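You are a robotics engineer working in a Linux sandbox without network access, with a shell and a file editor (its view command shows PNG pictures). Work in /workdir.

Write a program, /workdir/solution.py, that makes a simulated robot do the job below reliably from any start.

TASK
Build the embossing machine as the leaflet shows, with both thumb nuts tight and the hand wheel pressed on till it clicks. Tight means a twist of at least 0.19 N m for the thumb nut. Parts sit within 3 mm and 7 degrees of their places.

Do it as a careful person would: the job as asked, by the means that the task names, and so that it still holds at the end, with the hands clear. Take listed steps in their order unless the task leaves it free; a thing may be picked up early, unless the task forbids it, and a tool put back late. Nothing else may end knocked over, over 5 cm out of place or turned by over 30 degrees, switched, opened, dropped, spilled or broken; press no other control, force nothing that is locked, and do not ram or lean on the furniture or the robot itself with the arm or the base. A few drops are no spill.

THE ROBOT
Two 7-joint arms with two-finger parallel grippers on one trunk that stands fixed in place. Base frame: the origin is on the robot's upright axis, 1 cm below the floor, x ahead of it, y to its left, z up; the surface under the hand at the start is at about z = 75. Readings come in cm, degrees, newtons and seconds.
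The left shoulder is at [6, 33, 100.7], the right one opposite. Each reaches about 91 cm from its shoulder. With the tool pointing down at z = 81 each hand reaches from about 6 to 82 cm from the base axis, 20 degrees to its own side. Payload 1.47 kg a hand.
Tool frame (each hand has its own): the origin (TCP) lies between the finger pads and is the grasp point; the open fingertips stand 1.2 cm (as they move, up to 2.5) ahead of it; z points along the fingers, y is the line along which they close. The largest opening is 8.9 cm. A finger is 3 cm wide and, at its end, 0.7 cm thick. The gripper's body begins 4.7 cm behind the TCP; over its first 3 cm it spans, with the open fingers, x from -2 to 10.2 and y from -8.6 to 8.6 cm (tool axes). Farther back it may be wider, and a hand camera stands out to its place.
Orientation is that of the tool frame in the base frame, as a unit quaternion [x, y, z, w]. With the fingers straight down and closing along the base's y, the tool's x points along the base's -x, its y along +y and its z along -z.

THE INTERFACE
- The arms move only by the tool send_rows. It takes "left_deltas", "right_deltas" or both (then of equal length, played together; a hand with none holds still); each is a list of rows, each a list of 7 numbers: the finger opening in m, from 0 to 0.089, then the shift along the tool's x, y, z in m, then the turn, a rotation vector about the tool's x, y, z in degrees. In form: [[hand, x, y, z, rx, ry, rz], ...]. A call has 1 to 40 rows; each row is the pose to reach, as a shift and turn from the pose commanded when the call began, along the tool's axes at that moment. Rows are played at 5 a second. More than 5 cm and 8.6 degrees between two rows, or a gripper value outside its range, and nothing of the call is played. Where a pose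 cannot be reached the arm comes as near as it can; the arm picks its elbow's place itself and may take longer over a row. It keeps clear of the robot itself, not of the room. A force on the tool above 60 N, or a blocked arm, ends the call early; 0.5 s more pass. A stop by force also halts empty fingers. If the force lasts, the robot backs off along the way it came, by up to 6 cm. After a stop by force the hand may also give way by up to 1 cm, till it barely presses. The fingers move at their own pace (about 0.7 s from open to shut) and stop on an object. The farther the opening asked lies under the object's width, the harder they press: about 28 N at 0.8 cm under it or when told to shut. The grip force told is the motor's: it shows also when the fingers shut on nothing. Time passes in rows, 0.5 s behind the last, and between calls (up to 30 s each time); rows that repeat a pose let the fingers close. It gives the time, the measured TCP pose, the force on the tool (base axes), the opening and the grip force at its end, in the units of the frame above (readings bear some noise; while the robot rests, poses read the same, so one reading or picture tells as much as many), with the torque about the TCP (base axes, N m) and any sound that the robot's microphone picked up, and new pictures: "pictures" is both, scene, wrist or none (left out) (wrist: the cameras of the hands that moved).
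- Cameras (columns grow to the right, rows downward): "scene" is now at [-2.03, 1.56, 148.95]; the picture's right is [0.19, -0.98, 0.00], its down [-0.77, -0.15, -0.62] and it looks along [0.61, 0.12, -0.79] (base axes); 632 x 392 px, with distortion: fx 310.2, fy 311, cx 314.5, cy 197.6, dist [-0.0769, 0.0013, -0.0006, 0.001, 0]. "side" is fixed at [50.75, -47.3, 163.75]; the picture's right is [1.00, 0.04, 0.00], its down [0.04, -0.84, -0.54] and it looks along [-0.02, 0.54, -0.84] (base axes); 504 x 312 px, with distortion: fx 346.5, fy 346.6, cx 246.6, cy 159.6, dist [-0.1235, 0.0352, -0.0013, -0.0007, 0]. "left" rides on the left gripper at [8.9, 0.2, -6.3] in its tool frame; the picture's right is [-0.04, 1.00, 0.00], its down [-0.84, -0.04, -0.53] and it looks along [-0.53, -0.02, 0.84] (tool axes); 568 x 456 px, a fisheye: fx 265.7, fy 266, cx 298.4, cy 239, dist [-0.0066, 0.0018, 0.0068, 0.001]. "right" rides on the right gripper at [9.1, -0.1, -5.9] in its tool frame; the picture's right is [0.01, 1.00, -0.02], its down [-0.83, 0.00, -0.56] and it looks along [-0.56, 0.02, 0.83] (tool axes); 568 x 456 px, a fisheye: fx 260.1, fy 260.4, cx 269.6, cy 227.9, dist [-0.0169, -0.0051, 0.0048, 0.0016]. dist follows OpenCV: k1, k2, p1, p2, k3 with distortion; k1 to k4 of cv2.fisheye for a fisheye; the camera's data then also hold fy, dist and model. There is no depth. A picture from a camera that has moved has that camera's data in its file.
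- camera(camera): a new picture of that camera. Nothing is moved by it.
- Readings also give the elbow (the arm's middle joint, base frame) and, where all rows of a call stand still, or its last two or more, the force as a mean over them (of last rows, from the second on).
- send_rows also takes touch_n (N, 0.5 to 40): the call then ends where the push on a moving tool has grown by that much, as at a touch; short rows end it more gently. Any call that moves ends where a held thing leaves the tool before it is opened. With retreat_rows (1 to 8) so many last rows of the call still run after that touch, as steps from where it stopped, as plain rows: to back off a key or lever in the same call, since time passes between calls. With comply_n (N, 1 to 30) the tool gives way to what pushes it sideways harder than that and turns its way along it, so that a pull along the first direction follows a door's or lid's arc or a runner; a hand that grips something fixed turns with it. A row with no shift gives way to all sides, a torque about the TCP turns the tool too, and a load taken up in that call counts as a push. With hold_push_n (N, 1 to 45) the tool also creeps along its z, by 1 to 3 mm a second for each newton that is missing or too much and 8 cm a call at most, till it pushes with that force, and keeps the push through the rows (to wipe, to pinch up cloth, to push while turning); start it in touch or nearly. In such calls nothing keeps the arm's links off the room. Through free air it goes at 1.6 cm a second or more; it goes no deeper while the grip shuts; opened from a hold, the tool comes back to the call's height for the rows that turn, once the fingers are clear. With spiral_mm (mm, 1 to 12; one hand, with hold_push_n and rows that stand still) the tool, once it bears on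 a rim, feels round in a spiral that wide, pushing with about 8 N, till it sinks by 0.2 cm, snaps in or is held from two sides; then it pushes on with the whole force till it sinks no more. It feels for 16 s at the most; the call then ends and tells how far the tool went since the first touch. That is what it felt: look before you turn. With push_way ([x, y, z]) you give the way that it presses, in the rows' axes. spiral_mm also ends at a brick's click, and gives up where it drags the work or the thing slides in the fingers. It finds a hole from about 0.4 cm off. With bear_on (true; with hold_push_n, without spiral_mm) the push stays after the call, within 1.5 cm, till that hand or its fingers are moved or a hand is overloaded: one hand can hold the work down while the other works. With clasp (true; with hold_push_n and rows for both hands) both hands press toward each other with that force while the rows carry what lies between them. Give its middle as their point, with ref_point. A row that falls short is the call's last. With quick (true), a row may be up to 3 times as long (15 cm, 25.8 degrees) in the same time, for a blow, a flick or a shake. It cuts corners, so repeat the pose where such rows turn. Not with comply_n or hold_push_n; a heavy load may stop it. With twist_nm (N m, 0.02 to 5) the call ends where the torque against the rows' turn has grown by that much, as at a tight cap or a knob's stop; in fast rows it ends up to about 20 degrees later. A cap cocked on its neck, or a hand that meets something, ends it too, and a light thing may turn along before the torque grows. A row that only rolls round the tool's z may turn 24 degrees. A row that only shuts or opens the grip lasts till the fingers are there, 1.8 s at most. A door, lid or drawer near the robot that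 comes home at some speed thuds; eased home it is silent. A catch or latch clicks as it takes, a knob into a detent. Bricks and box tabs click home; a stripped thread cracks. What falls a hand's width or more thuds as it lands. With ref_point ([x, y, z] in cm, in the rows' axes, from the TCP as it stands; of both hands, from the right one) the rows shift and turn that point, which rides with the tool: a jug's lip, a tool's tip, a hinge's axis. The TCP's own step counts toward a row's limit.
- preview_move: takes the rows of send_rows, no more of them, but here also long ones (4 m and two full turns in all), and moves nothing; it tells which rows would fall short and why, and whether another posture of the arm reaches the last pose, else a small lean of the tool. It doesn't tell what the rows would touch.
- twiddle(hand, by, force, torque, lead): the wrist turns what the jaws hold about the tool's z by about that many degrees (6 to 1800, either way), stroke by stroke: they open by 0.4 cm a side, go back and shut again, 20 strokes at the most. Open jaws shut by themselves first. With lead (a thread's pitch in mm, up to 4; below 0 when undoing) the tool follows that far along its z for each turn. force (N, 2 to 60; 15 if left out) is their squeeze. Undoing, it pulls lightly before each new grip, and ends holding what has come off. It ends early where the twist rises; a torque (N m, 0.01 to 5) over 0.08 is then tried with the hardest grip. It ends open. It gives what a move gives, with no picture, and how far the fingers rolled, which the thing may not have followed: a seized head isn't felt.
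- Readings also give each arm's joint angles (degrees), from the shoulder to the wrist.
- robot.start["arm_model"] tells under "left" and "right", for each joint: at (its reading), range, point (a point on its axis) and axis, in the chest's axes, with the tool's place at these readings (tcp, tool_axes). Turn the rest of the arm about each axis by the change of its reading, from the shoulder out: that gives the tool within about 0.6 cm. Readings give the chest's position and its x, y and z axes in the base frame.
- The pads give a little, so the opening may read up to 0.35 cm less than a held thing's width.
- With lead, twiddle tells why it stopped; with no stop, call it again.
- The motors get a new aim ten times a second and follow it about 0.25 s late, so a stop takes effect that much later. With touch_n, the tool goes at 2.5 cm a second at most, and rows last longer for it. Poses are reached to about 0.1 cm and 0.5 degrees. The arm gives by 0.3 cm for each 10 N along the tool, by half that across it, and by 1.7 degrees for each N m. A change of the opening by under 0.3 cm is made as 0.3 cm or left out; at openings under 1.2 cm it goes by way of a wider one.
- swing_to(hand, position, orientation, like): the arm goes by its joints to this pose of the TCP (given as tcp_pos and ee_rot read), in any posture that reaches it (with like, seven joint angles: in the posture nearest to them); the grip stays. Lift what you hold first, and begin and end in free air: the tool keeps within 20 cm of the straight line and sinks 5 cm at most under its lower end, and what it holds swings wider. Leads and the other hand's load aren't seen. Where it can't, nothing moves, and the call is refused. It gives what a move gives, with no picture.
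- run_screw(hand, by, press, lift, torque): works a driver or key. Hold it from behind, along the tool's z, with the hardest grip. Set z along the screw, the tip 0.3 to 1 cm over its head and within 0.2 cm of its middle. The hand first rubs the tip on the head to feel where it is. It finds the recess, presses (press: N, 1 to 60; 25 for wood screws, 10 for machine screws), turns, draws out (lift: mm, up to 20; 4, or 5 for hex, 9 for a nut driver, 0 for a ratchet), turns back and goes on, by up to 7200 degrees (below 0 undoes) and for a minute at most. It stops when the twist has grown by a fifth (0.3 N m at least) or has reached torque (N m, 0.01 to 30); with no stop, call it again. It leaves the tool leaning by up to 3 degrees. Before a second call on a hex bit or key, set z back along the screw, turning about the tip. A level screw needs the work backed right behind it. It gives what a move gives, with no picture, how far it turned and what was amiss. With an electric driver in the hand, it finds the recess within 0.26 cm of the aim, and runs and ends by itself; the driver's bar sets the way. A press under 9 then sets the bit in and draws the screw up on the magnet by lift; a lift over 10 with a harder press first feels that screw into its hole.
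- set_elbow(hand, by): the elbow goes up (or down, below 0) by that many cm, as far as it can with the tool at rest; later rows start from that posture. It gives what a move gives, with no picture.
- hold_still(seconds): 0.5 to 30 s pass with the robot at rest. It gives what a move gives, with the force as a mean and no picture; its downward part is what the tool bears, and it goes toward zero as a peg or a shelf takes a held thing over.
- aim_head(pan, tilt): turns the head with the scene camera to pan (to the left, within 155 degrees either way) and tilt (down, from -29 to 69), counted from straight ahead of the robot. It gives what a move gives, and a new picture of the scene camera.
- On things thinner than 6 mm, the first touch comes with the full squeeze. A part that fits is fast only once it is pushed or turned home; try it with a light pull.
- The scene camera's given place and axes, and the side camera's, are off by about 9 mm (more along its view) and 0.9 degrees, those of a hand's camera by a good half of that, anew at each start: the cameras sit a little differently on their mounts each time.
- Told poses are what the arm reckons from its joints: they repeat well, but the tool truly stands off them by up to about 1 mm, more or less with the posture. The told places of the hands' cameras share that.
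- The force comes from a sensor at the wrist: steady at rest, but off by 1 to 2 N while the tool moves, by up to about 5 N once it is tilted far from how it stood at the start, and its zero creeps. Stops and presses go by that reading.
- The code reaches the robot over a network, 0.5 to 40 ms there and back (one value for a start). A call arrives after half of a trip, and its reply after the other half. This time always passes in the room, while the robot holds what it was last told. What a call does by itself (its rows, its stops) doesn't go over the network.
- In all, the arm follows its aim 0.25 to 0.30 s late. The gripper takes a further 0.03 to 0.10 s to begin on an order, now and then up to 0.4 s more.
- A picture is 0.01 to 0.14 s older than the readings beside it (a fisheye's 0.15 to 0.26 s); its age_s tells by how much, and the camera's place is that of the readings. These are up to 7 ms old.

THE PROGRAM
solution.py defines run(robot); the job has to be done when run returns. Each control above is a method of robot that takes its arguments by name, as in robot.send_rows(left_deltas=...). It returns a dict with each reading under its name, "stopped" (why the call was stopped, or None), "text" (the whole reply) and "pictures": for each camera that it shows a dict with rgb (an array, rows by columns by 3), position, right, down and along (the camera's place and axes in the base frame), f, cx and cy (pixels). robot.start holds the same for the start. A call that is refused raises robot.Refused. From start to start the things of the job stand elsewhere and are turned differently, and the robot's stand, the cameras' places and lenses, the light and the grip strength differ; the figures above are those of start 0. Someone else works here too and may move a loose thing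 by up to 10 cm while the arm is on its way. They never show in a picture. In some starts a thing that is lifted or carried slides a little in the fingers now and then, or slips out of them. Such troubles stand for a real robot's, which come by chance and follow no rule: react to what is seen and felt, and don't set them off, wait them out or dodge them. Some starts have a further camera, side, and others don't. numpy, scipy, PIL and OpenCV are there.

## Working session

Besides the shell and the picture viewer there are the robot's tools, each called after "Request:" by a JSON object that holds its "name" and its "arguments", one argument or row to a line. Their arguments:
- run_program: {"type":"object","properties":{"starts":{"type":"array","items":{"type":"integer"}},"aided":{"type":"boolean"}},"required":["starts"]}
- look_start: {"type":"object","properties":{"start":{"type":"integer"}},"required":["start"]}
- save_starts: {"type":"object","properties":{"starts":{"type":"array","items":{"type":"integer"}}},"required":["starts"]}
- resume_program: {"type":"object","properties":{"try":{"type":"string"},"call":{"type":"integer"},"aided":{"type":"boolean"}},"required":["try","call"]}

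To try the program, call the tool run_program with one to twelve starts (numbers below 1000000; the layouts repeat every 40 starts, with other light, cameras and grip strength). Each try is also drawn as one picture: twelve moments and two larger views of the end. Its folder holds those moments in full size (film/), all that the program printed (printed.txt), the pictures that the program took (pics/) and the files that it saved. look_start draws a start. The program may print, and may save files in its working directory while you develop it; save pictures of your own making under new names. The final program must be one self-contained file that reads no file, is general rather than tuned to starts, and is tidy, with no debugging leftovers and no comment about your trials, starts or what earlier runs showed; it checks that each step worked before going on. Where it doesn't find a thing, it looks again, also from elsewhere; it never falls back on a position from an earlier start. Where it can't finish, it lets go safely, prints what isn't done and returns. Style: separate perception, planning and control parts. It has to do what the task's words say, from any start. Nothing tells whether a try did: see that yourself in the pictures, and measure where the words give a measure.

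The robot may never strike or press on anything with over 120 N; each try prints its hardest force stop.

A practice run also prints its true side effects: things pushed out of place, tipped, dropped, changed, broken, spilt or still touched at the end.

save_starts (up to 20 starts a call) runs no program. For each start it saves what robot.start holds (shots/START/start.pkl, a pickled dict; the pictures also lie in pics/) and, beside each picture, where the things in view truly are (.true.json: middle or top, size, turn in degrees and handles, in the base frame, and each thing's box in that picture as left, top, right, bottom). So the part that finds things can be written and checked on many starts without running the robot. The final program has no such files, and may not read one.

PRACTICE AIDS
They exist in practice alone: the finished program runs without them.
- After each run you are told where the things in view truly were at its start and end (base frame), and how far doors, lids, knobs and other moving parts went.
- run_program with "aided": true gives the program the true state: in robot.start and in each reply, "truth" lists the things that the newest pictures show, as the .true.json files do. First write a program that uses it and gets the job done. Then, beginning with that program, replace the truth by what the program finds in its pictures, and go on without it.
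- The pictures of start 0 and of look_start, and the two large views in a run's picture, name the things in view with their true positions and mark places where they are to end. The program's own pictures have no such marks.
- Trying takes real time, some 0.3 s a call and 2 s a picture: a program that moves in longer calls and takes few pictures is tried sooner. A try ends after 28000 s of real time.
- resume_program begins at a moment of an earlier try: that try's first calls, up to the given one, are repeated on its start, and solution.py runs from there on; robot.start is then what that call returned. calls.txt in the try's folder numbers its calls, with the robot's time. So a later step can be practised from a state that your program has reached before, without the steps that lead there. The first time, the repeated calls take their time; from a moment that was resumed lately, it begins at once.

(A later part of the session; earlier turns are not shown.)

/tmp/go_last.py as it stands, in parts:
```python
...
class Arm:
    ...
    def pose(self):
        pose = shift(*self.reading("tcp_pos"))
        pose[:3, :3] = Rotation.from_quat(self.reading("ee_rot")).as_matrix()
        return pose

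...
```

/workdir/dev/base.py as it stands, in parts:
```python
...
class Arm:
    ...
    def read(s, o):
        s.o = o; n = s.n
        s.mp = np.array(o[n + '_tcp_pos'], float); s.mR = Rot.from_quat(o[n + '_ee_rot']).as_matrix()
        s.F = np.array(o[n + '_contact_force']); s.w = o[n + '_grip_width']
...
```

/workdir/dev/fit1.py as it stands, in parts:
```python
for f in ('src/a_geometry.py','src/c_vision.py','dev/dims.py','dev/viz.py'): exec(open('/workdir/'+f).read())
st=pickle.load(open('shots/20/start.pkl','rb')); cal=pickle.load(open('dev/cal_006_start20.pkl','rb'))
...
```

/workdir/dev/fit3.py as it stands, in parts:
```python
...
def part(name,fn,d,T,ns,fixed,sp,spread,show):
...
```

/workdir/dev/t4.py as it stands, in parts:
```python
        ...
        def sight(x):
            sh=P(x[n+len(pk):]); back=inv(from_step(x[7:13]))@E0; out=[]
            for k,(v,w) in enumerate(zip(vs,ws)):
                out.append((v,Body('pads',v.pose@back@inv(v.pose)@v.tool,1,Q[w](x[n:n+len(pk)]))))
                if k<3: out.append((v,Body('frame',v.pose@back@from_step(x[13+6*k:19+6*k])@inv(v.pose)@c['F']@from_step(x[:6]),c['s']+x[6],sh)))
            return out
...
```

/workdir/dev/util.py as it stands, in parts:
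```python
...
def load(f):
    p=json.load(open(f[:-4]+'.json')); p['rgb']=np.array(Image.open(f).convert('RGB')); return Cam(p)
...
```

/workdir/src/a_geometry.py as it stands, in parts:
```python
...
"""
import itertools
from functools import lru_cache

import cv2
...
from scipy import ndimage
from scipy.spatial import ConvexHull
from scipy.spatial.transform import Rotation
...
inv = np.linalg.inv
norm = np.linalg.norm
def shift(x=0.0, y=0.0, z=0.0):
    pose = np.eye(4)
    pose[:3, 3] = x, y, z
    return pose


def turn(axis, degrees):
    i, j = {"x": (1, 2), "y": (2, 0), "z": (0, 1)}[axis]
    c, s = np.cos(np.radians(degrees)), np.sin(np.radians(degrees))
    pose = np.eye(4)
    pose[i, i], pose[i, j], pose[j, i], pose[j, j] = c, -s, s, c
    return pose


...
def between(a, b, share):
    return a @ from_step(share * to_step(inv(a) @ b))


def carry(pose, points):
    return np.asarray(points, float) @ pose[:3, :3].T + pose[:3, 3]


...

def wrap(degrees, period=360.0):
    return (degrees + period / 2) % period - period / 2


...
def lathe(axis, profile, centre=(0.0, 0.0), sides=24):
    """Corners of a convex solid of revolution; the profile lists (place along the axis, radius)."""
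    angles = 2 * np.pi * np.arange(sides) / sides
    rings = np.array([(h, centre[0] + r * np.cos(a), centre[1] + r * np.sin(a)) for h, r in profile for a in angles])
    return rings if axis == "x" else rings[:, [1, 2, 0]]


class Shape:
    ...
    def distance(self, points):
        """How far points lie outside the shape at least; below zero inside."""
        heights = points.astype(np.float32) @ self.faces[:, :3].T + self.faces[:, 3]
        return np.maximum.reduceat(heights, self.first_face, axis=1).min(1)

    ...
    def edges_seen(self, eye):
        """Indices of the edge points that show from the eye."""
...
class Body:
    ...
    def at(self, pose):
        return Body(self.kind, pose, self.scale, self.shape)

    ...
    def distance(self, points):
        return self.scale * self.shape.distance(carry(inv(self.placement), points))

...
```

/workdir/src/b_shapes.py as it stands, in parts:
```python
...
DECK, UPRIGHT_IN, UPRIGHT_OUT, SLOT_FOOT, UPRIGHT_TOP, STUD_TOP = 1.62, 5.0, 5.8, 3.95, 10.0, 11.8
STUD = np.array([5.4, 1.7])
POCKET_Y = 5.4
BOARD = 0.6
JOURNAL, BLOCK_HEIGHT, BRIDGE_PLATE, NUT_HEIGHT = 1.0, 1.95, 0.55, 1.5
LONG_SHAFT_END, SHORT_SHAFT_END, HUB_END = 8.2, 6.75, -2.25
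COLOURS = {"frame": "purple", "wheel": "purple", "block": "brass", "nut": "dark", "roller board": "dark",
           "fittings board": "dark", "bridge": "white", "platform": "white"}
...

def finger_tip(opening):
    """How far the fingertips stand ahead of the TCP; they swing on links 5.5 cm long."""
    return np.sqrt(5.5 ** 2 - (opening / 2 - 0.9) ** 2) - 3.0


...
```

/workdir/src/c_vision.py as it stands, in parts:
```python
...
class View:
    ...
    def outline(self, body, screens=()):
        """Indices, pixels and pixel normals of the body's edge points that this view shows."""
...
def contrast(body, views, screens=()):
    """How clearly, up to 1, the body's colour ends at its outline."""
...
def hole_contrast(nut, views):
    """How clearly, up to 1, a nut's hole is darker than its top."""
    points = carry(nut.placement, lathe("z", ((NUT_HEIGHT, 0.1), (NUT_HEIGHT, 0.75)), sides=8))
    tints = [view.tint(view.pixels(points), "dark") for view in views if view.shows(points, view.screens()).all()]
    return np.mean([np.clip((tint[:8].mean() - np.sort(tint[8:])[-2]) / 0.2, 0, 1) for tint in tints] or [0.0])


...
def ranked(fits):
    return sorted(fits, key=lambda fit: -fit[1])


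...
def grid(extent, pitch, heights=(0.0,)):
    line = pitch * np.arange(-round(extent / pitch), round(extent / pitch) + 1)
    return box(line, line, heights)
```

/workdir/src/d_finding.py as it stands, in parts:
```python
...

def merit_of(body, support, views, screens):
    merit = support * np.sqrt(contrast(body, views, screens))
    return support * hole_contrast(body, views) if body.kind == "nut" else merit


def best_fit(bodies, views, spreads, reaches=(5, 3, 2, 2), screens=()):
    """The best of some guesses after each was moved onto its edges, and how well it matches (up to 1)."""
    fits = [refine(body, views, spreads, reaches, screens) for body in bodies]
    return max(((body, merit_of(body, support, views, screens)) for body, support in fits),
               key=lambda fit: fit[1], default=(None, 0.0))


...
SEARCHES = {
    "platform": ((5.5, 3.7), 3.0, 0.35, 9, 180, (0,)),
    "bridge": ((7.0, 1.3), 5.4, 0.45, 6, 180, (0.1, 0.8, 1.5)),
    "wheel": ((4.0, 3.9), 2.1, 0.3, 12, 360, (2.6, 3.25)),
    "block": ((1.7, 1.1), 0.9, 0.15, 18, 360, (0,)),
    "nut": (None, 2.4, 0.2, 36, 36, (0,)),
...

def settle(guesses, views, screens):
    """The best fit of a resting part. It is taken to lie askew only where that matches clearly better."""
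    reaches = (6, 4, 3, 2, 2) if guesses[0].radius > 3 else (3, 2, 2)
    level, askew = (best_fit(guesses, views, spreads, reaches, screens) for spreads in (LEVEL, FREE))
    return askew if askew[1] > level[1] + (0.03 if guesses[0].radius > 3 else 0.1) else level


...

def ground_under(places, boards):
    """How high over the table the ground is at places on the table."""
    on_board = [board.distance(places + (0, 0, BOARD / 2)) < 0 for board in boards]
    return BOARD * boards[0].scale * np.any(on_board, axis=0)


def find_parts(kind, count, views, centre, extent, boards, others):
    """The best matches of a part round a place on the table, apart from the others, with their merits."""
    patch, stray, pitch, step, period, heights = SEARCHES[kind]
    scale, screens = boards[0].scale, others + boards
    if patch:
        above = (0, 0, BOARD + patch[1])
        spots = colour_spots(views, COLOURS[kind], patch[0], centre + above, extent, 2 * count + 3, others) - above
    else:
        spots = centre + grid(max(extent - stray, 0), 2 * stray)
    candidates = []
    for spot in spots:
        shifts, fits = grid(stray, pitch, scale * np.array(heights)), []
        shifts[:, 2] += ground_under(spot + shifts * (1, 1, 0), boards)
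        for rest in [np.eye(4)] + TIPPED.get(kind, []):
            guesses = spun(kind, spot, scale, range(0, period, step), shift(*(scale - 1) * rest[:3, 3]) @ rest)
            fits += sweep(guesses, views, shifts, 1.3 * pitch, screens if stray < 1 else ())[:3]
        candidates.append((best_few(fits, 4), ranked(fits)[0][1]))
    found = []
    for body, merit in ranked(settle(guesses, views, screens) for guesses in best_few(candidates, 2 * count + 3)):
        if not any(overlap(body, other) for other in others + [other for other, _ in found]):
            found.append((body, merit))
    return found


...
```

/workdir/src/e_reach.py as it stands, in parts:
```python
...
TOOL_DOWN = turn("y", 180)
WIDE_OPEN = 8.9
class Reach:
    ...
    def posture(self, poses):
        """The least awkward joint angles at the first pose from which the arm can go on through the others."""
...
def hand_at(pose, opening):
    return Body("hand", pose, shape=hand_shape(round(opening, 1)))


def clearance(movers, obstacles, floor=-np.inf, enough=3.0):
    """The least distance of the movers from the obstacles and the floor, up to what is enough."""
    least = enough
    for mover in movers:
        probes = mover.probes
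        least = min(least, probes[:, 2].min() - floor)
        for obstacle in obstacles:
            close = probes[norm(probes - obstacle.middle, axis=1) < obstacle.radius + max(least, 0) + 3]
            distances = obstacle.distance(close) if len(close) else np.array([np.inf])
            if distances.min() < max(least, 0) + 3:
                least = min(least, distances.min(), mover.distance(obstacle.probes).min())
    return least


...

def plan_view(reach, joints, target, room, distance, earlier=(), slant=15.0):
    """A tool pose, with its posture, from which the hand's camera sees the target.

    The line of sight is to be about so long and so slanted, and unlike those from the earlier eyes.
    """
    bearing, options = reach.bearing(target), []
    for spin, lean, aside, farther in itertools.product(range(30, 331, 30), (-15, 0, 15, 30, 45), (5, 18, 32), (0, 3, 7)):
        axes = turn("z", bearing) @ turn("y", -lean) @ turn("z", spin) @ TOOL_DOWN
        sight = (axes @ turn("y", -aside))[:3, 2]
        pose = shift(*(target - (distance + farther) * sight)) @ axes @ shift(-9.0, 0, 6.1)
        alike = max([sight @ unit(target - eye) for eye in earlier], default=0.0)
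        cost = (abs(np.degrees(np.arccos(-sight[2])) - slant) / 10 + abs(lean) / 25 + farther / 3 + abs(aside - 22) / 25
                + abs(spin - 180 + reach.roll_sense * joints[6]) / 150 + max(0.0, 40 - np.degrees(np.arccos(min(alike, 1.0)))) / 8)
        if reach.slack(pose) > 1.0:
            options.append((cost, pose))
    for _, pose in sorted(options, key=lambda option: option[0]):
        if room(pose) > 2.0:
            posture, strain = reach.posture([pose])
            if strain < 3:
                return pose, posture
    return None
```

```bash
cd /workdir && python - <<'EOF'
s=open('src/d_finding.py').read()
old=s[s.index('def merit_of'):s.index('def best_fit')]
s=s.replace(old,'''def merit_of(body, support, views, screens):
    """How surely, up to 1, the views show the body there: by its edges, its colour, and how much of it is in sight."""
    shares = sorted(len(view.outline(body, screens)[0]) / max(len(body.shape.edges_seen(carry(inv(body.placement), view.eye))), 1)
                    for view in views)
    in_sight = min(1.0, np.mean(shares[-2:]) / 0.75)
    return support * in_sight * (hole_contrast(body, views) if body.kind == "nut" else np.sqrt(contrast(body, views, screens)))


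''')
old=s[s.index('def ground_under'):s.index('def find_parts')]
s=s.replace(old,'')
s=s.replace("def find_parts(kind, count, views, centre, extent, boards, others):","def find_parts(kind, count, views, centre, extent, world):")
s=s.replace("    scale, screens = boards[0].scale, others + boards\n","    scale, others, centre = world.scale, world.things(), np.r_[centre[:2], world.table]\n")
s=s.replace("ground_under(spot + shifts * (1, 1, 0), boards)","world.ground(spot + shifts) - world.table").replace("screens if stray < 1 else ()","others if stray < 1 else ()").replace("settle(guesses, views, screens) for guesses","settle(guesses, views, others) for guesses")
s+='''class World:
    """What is known of the table and of the things on it."""

    def __init__(self, frame, leaflet):
        self.frame, self.leaflet = frame, leaflet
        self.table = frame.pose[2, 3]
        self.boards, self.edge = [], None
        self.loose, self.built = [], {}

    @property
    def scale(self):
        return self.frame.scale

    @property
    def fitted(self):
        return [part.at(self.frame.pose @ part.pose) for part in self.built.values()]

    def things(self, but=None):
        return [thing for thing in [self.frame, self.leaflet] + self.fitted + self.boards + self.loose if thing is not but]

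    def ground(self, places):
        """The height of the table, board or deck under each place."""
        low = places * (1, 1, 0) + (0, 0, self.table + BOARD / 2)
        slabs = [(board, BOARD) for board in self.boards] + [(self.frame, DECK)]
        return self.table + self.scale * np.max([height * (slab.distance(low) < 0) for slab, height in slabs], axis=0)

    def inside_edge(self, points):
        """How far points lie behind the table's front edge."""
        return (points - self.edge[0]) @ self.edge[1]


'''
open('src/d_finding.py','w').write(s)
s=open('src/a_geometry.py').read()
s=s.replace("import itertools\n","import itertools\nfrom collections import namedtuple\n")
s=s.replace('''def wrap(''','''def tilt(pose):
    """The angle of the pose's z from the vertical, up or down."""
    return np.degrees(np.arccos(min(abs(pose[2, 2]), 1.0)))


def wrap(''')
open('src/a_geometry.py','w').write(s)
s=open('src/e_reach.py').read()
s=s.replace("earlier=(), slant=15.0):","earlier=(), slant=15.0, leaning=0.0):").replace("abs(lean) / 25 +","abs(lean - leaning) / 15 +")
s=s.replace('''        for obstacle in obstacles:
            close =''','''        for obstacle in obstacles:
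            if norm(mover.middle - obstacle.middle) > mover.radius + obstacle.radius + enough:
                continue
            close =''')
open('src/e_reach.py','w').write(s)
EOF
cat > src/f_plans.py <<'EOF'
# A seat lists the poses, in the frame's axes, in which a part sits right, and the offsets along its way in.
Seat = namedtuple("Seat", "name kind poses way")
# A grasp gives the tool's pose in the part's axes.
Grasp = namedtuple("Grasp", "hold width cost")
Transfer = namedtuple("Transfer", "side grasp opening goal cost")

LOWER_AXIS, WHEEL_SEAT = 4.6, 8.87
HOVER = 0.8


def leaflet_seats(scale):
    """The seats of all parts, in the order of the leaflet."""
    def seat(name, kind, place, turns, entry=None, way=None):
        way = way or [(0, 0, scale * (entry - place[2]) + HOVER)]
        return Seat(name, kind, [shift(*scale * np.array(place)) @ spin for spin in turns], np.array(way, float))

    def spins(axis, angles):
        return [turn(axis, angle) for angle in angles]

    seats, ends = [], (("gear", -1), ("wheel", 1))
    for kind, level, axis in (("long roller", "lower", LOWER_AXIS), ("short roller", "upper", LOWER_AXIS + JOURNAL + BLOCK_HEIGHT)):
        seats.append(seat(kind, kind, (0, 0, axis), spins("x", range(-60, 61, 15)), UPRIGHT_TOP + JOURNAL / 2))
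        seats += [seat(f"{level} bearing block at the {end} end", "block", (a * BLOCK_SEAT, 0, axis + JOURNAL / 2),
                       spins("z", [90 - 90 * a]), UPRIGHT_TOP) for end, a in ends]
    seats.append(seat("top bridge", "bridge", (0, 0, UPRIGHT_TOP), spins("z", (0, 180)), STUD_TOP))
    seats += [seat(f"thumb nut at the {end} end", "nut", (*a * STUD, UPRIGHT_TOP + BRIDGE_PLATE),
                   spins("z", range(0, 360, 36)), STUD_TOP) for end, a in ends]
    seats += [seat(f"{which} feed platform", "platform", (0, a * POCKET_Y, DECK), spins("z", (0, 180)),
                   way=[(0, a * 1.2, 1.8), (0, 0, 1.2)]) for which, a in (("rear", 1), ("front", -1))]
    return seats + [seat("hand wheel", "wheel", (WHEEL_SEAT, 0, LOWER_AXIS), [np.eye(4)], way=[(1.6 * scale + HOVER, 0, 0)])]


def pinches(point, width, depths, leans, turns=(np.eye(4),), cost=0.0, aside=0.0):
    """Grasps that close on a point along y, from above or leaning about y, with the camera on either side.

    The fingertips pass the point by one of the depths, the first preferred; the pads' middle lies so far aside.
    """
    return [Grasp(shift(*point) @ spin @ turn("y", lean) @ shift(aside) @ turn("z", flip) @ TOOL_DOWN
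                  @ shift(z=depth - finger_tip(width)), width, cost + 2 * abs(depth - depths[0]))
            for spin, lean, flip, depth in itertools.product(turns, leans, (0, 180), depths)]


@lru_cache(None)
def seating_grasps(kind, scale):
    """The grasps in which a part can go into its seat."""
    leans, across = range(-40, 41, 10), [turn("z", 90)]
    if kind.endswith("roller"):
        return pinches((0, 0, 0), 2.6 * scale, (1.0, 0.6), range(-30, 31, 10), [turn("x", roll) for roll in range(-30, 31, 15)])
    if kind == "block":
        return [grasp for lean in (3, 8, 13) for grasp in pinches(
            (FLANGE_FACE * scale - 0.1, 0, 0.65 + 3 * np.sin(np.radians(lean))), 1.8 * scale, (0,), [-lean], aside=-1.5)]
    if kind == "bridge":
        return (pinches((0, 0, 1.9 * scale), 1.25 * scale, (0.9, 0.6, 0.3), leans)
                + pinches((0, 0, 1.9 * scale), 5.5 * scale, (0.9, 0.6, 0.3), leans, across, 1.0))
    if kind == "nut":
        return pinches((0, 0, 0.9 * scale), 2.57 * scale, (0.5,), [0], [turn("z", yaw) for yaw in range(0, 180, 36)])
    if kind == "platform":
        return pinches((0, 0, 3.3 * scale), 8.0 * scale, (0.9,), leans, across)
    return pinches((0.1 * scale, 0, 0), 5.2 * scale, (1.0,), range(10, 41, 10))


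@lru_cache(None)
def moving_grasps(kind, scale):
    """The grasps in which a part can be put down elsewhere."""
    all_round, grasps = range(-180, 180, 15), list(seating_grasps(kind, scale))
    if kind == "block":
        middle = (0, 0, 1.1 * scale)
        grasps += pinches(middle, 1.8 * scale, (0.5, 0.1, -0.3, -0.6), all_round)
        grasps += pinches(middle, 1.35 * scale, (0.5, 0.1, -0.3), all_round, [turn("z", 90)])
    if kind == "nut":
        grasps += pinches((0, 0, 0.75 * scale), 2.57 * scale, (0.3, 0.0, -0.3, -0.6), all_round,
                          [turn("z", yaw) for yaw in range(0, 180, 36)])
    if kind == "platform":
        grasps += pinches((0, 0, 3.8 * scale), 5.0 * scale, (1.2,), all_round, cost=0.5)
    return grasps


def way_out(part):
    """The poses through which a part leaves its place: up, and a wheel first off its peg."""
    if part.kind == "wheel" and abs(part.pose[2, 0]) < 0.3:
        return [shift(z=0.05) @ part.pose @ shift(3.3 * part.scale), shift(z=2) @ part.pose @ shift(3.3 * part.scale)]
    return [shift(z=2.5) @ part.pose]


def backed_off(tool, part):
    """The tool drawn back until its fingers are clear of the part."""
    return tool @ shift(z=-(5.0 if part.kind == "wheel" else 3.5))


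class Planner:
    """Chooses arms, grasps and places."""

    def __init__(self, world, reaches):
        self.world, self.reaches = world, reaches

    def room(self, tool, opening, obstacles):
        return clearance([hand_at(tool, opening)], obstacles, self.world.table, 1.0)

    def picking(self, side, part, grasp):
        """What it costs to take the part in this grasp, and how wide the fingers open for it."""
        tool, obstacles = part.pose @ grasp.hold, self.world.things(but=part)
        way = [backed_off(tool, part), between(backed_off(tool, part), tool, 0.5), tool]
        best = np.inf, None
        for play, cost in ((1.4, 0.0), (0.7, 1.0)):
            opening = min(grasp.width + play, WIDE_OPEN)
            room = self.room(tool, opening, obstacles)
            if room > 0.1 and cost < best[0] and self.room(tool, opening, [part]) > 0.03:
                room = min(room, *(self.room(pose, opening, obstacles) for pose in way[:2]))
                if room > 0.1:
                    best = min(best, (cost + 10 * max(0.0, 0.3 - room), opening))
        if best[1] is None:
            return best
        return best[0] + self.reaches[side].posture(way + [pose @ grasp.hold for pose in way_out(part)])[1], best[1]

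    def placing(self, side, part, grasp, way):
        """What it costs to bring the part along the way and let go at its end."""
        tools, obstacles = [pose @ grasp.hold for pose in way], self.world.things(but=part)
        opening = min(grasp.width + 0.7, WIDE_OPEN)
        room = self.room(tools[-1], opening, obstacles)
        if room < 0.05:
            return np.inf
        tools.append(backed_off(tools[-1], part))
        room = min(room, self.room(tools[0], opening, obstacles), self.room(tools[-1], opening, obstacles))
        return 6 * max(0.0, 0.5 - room) + self.reaches[side].posture(tools)[1] if room > 0.05 else np.inf

    def transfer(self, part, grasps, goals, offsets, patience=40):
        """The best arm, grasp and goal for bringing the part to one of the goals, by way of the offsets."""
        holds, options = np.array([grasp.hold for grasp in grasps]), []
        for side, reach in self.reaches.items():
            picks, places = part.pose @ holds, np.array(goals)[:, None] @ holds
            slack = np.minimum(reach.slack(picks), np.minimum(reach.slack(places), reach.slack(shift(*offsets[0]) @ places)))
            lean = np.degrees(np.arccos(np.clip(-picks[:, 2, 2], -1, 1))), np.degrees(np.arccos(np.clip(-places[..., 2, 2], -1, 1)))
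            cost = (lean[0] / 20) ** 2 + (lean[1] / 15) ** 2 + [grasp.cost for grasp in grasps] + 1 / np.maximum(slack, 0.3)
            fit = (slack > 0.4) & (np.maximum(*lean) < 62)
            options += [(cost[n, k], side, k, n) for n, k in zip(*np.nonzero(fit))]
        best, picking = None, {}
        for cost, side, k, n in sorted(options):
            if best and (cost > best.cost or patience <= 0):
                break
            if (side, k) not in picking:
                picking[side, k] = self.picking(side, part, grasps[k])
            effort, opening = picking[side, k]
            if np.isfinite(effort):
                patience -= 1
                effort += self.placing(side, part, grasps[k], [shift(*offset) @ goals[n] for offset in offsets] + [goals[n]])
                if np.isfinite(effort) and (best is None or cost + effort < best.cost):
                    best = Transfer(side, grasps[k], opening, n, cost + effort)
        return best

    def to_seat(self, part, seat, patience=40):
        frame = self.world.frame.pose
        return self.transfer(part, seating_grasps(part.kind, part.scale), [frame @ pose for pose in seat.poses],
                             seat.way @ frame[:3, :3].T, patience)

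    def free_spots(self, part):
        """Level places with room for the part, those first that both arms reach well."""
        world, girth = self.world, part.scale * norm(part.shape.corners[:, :2], axis=1).max()
        places = grid(45, 1.5) + (55, 0, 0)
        places = places[world.inside_edge(places) > girth + 2.5]
        places[:, 2] = world.ground(places)
        ring = lathe("z", ((0, girth + 0.7),), sides=8)
        level = np.all([world.ground(places + offset) == places[:, 2] for offset in ring], axis=0)
        crowd = np.vstack([thing.probes for thing in world.things(but=part)])
        room = np.full(len(places), np.inf)
        for height in np.unique(places[:, 2]):
            here = places[:, 2] == height
            room[here] = KDTree(crowd[crowd[:, 2] > height + 0.3, :2]).query(places[here, :2])[0] - girth
        tools = np.array([shift(*place) @ shift(z=4) @ TOOL_DOWN for place in places])
        slacks = np.array([reach.slack(tools) for reach in self.reaches.values()])
        merit = 2 * np.minimum(room, 3.0) + np.clip(slacks, -8, 3).sum(0) - norm(places - part.middle, axis=1) / 15
        spots = []
        for k in np.argsort(-merit):
            if level[k] and room[k] > 0.8 and slacks[:, k].max() > 1 and all(norm(places[k] - spot) > 5 for spot in spots):
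                spots.append(places[k])
        return spots[:8]

    def to_better_place(self, part, seat):
        """A transfer to a free spot from which the part can be seated, with its goal; failing that, to any spot."""
        world, fallback = self.world, None
        foot = -part.scale * part.shape.low[2] if part.kind.endswith("roller") else 0.0
        for spot in self.free_spots(part):
            goals = [shift(*spot) @ shift(z=foot) @ turn("z", yaw) for yaw in range(0, SEARCHES[search_kind(part.kind)][4], 30)]
            loose, world.loose = world.loose, [other for other in world.loose if other is not part]
            onward = ranked((goal, -plan.cost) for goal in goals if (plan := self.to_seat(part.at(goal), seat, 0)))
            world.loose = loose
            choice = [goal for goal, merit in onward if merit > onward[0][1] - 1.5] or goals
            choice = [goal @ same for goal in choice for same in symmetries(part.kind, part.scale)]
            plan = (onward or not fallback) and self.transfer(part, moving_grasps(part.kind, part.scale), choice, [(0, 0, 2.0)])
            if plan and onward:
                return plan, choice[plan.goal]
            if plan:
                fallback = plan, choice[plan.goal]
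        return fallback

    def station_cost(self, poses, seats):
        """How badly the arms reach the seats with the frame at each of the poses."""
        cost = np.zeros(len(poses))
        for seat in seats:
            place = seat.poses[0][:3, 3]
            hand = shift(*place) @ shift(z=max(seat.way[0, 2], 3.0) + 3.0)
            leans = {"platform": turn("x", -10 * np.sign(place[1])), "wheel": turn("y", 25)}
            tools = poses @ hand @ leans.get(seat.kind, np.eye(4)) @ TOOL_DOWN
            short = {side: np.maximum(0, 2.0 - reach.slack(tools)) for side, reach in self.reaches.items()}
            owner = "left" if seat.kind in ROLLER_BOARD_KINDS else "right"
            cost += 3 * np.minimum(*short.values()) + 0.6 * np.minimum(short[owner], 2.0)
            if seat.kind == "wheel":
                brace = poses @ shift(-place[0], 0, 10) @ turn("y", -25) @ TOOL_DOWN
                cost += 3 * short["right"] + 3 * np.maximum(0, 2.0 - self.reaches["left"].slack(brace))
        return cost

    def station(self, seats):
        """A better pose to which the frame can slide, so that the arms reach these seats; None if it stands well."""
        world, frame = self.world, self.world.frame
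        moves = np.array(list(itertools.product(range(-20, 9), range(-16, 17), range(-50, 51, 5))), float)
        poses = np.array([shift(x, y) @ frame.pose @ turn("z", yaw) for x, y, yaw in moves])
        cost = self.station_cost(poses, seats) + norm(moves[:, :2], axis=1) / 20 + abs(moves[:, 2]) / 60
        bound = self.station_cost(frame.pose[None], seats)[0] - 0.7
        crowd = np.vstack([thing.probes for thing in [world.leaflet] + world.boards + world.loose])
        crowd = crowd[(crowd[:, 2] < world.table + 6) & (norm(crowd - frame.middle, axis=1) < 40)]
        half, corners = frame.scale * frame.shape.high[:2], frame.scale * frame.shape.solids[0]

        def room(pose):
            return min((abs(carry(inv(pose), crowd)[:, :2]) - half).max(1).min(), world.inside_edge(carry(pose, corners)).min() - 0.5)

        for k in np.argsort(cost):
            if cost[k] > bound:
                break
            if room(poses[k]) > 1.0 and all(room(between(frame.pose, poses[k], share)) > min(0.6, room(frame.pose) - 0.1)
                                            for share in np.linspace(0.1, 0.9, 9)):
                return poses[k]
        return None

    def frame_slide(self, goal):
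        """The transfer that slides the frame to the goal, held by the top of an upright or by the bridge's handle."""
        world, scale = self.world, self.world.scale
        grasps = [grasp for a in (-1, 1) for grasp in pinches(
            (a * STUD[0] * scale, -a * 0.9 * scale, 9.0 * scale), 0.8 * scale, (0.9, 0.5), range(-40, 41, 10), [turn("z", 90)])]
        return self.transfer(world.frame, grasps, [goal], [(0, 0, 0)])


EOF
python - <<'EOF'
s=open('/workdir/src/a_geometry.py').read()
s=s.replace("import ConvexHull","import ConvexHull, KDTree"); open('/workdir/src/a_geometry.py','w').write(s)
s=open('/workdir/src/b_shapes.py').read()
s=s.replace("COLOURS = {","BLOCK_SEAT, FLANGE_FACE = 5.125, -0.175\nROLLER_BOARD_KINDS = (\"long roller\", \"short roller\", \"bridge\")\nCOLOURS = {")
s=s.replace('''def finger_tip(''','''def symmetries(kind, scale):
    """The turns after which a part looks the same."""
    if kind == "block":
        return [np.eye(4), shift(z=BLOCK_HEIGHT * scale) @ turn("x", 180)]
    if kind == "nut":
        return [over @ turn("z", yaw) for over in (np.eye(4), shift(z=NUT_HEIGHT * scale) @ turn("x", 180))
                for yaw in range(0, 360, 36)]
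    if kind.endswith("roller"):
        return [turn("x", roll) for roll in range(-30, 31, 15)]
    return [np.eye(4)] if kind == "wheel" else [np.eye(4), turn("z", 180)]


def finger_tip(''')
open('/workdir/src/b_shapes.py','w').write(s)
s=open('/workdir/src/d_finding.py').read()
s=s.replace('''def settle(''','''def search_kind(kind):
    """Both rollers are looked for by what they have in common."""
    return "short roller" if kind == "long roller" else kind


def settle(''')
open('/workdir/src/d_finding.py','w').write(s)
EOF
python - <<'EOF'
import json,glob
from collections import Counter
miss=[]
for s in range(40):
    th={}
    for f in glob.glob(f'/workdir/shots/{s}/pics/*.true.json'):
        for t in json.load(open(f))['things']: th[(t['name'],tuple(t['centre']))]=t
    if len(th)<16: miss.append((s,len(th)))
print(miss)
EOF
```

```text
[(0, 15), (1, 14), (3, 15), (4, 15), (6, 15), (7, 15), (8, 14), (9, 15), (10, 12), (11, 15), (12, 15), (13, 15), (14, 15), (15, 15), (16, 15), (17, 13), (18, 14), (19, 15), (20, 15), (21, 14), (22, 15), (23, 15), (24, 15), (25, 14), (26, 13), (27, 15), (28, 14), (29, 15), (31, 15), (32, 15), (33, 15), (34, 15), (35, 15), (36, 15), (37, 15), (38, 14), (39, 14)]
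```

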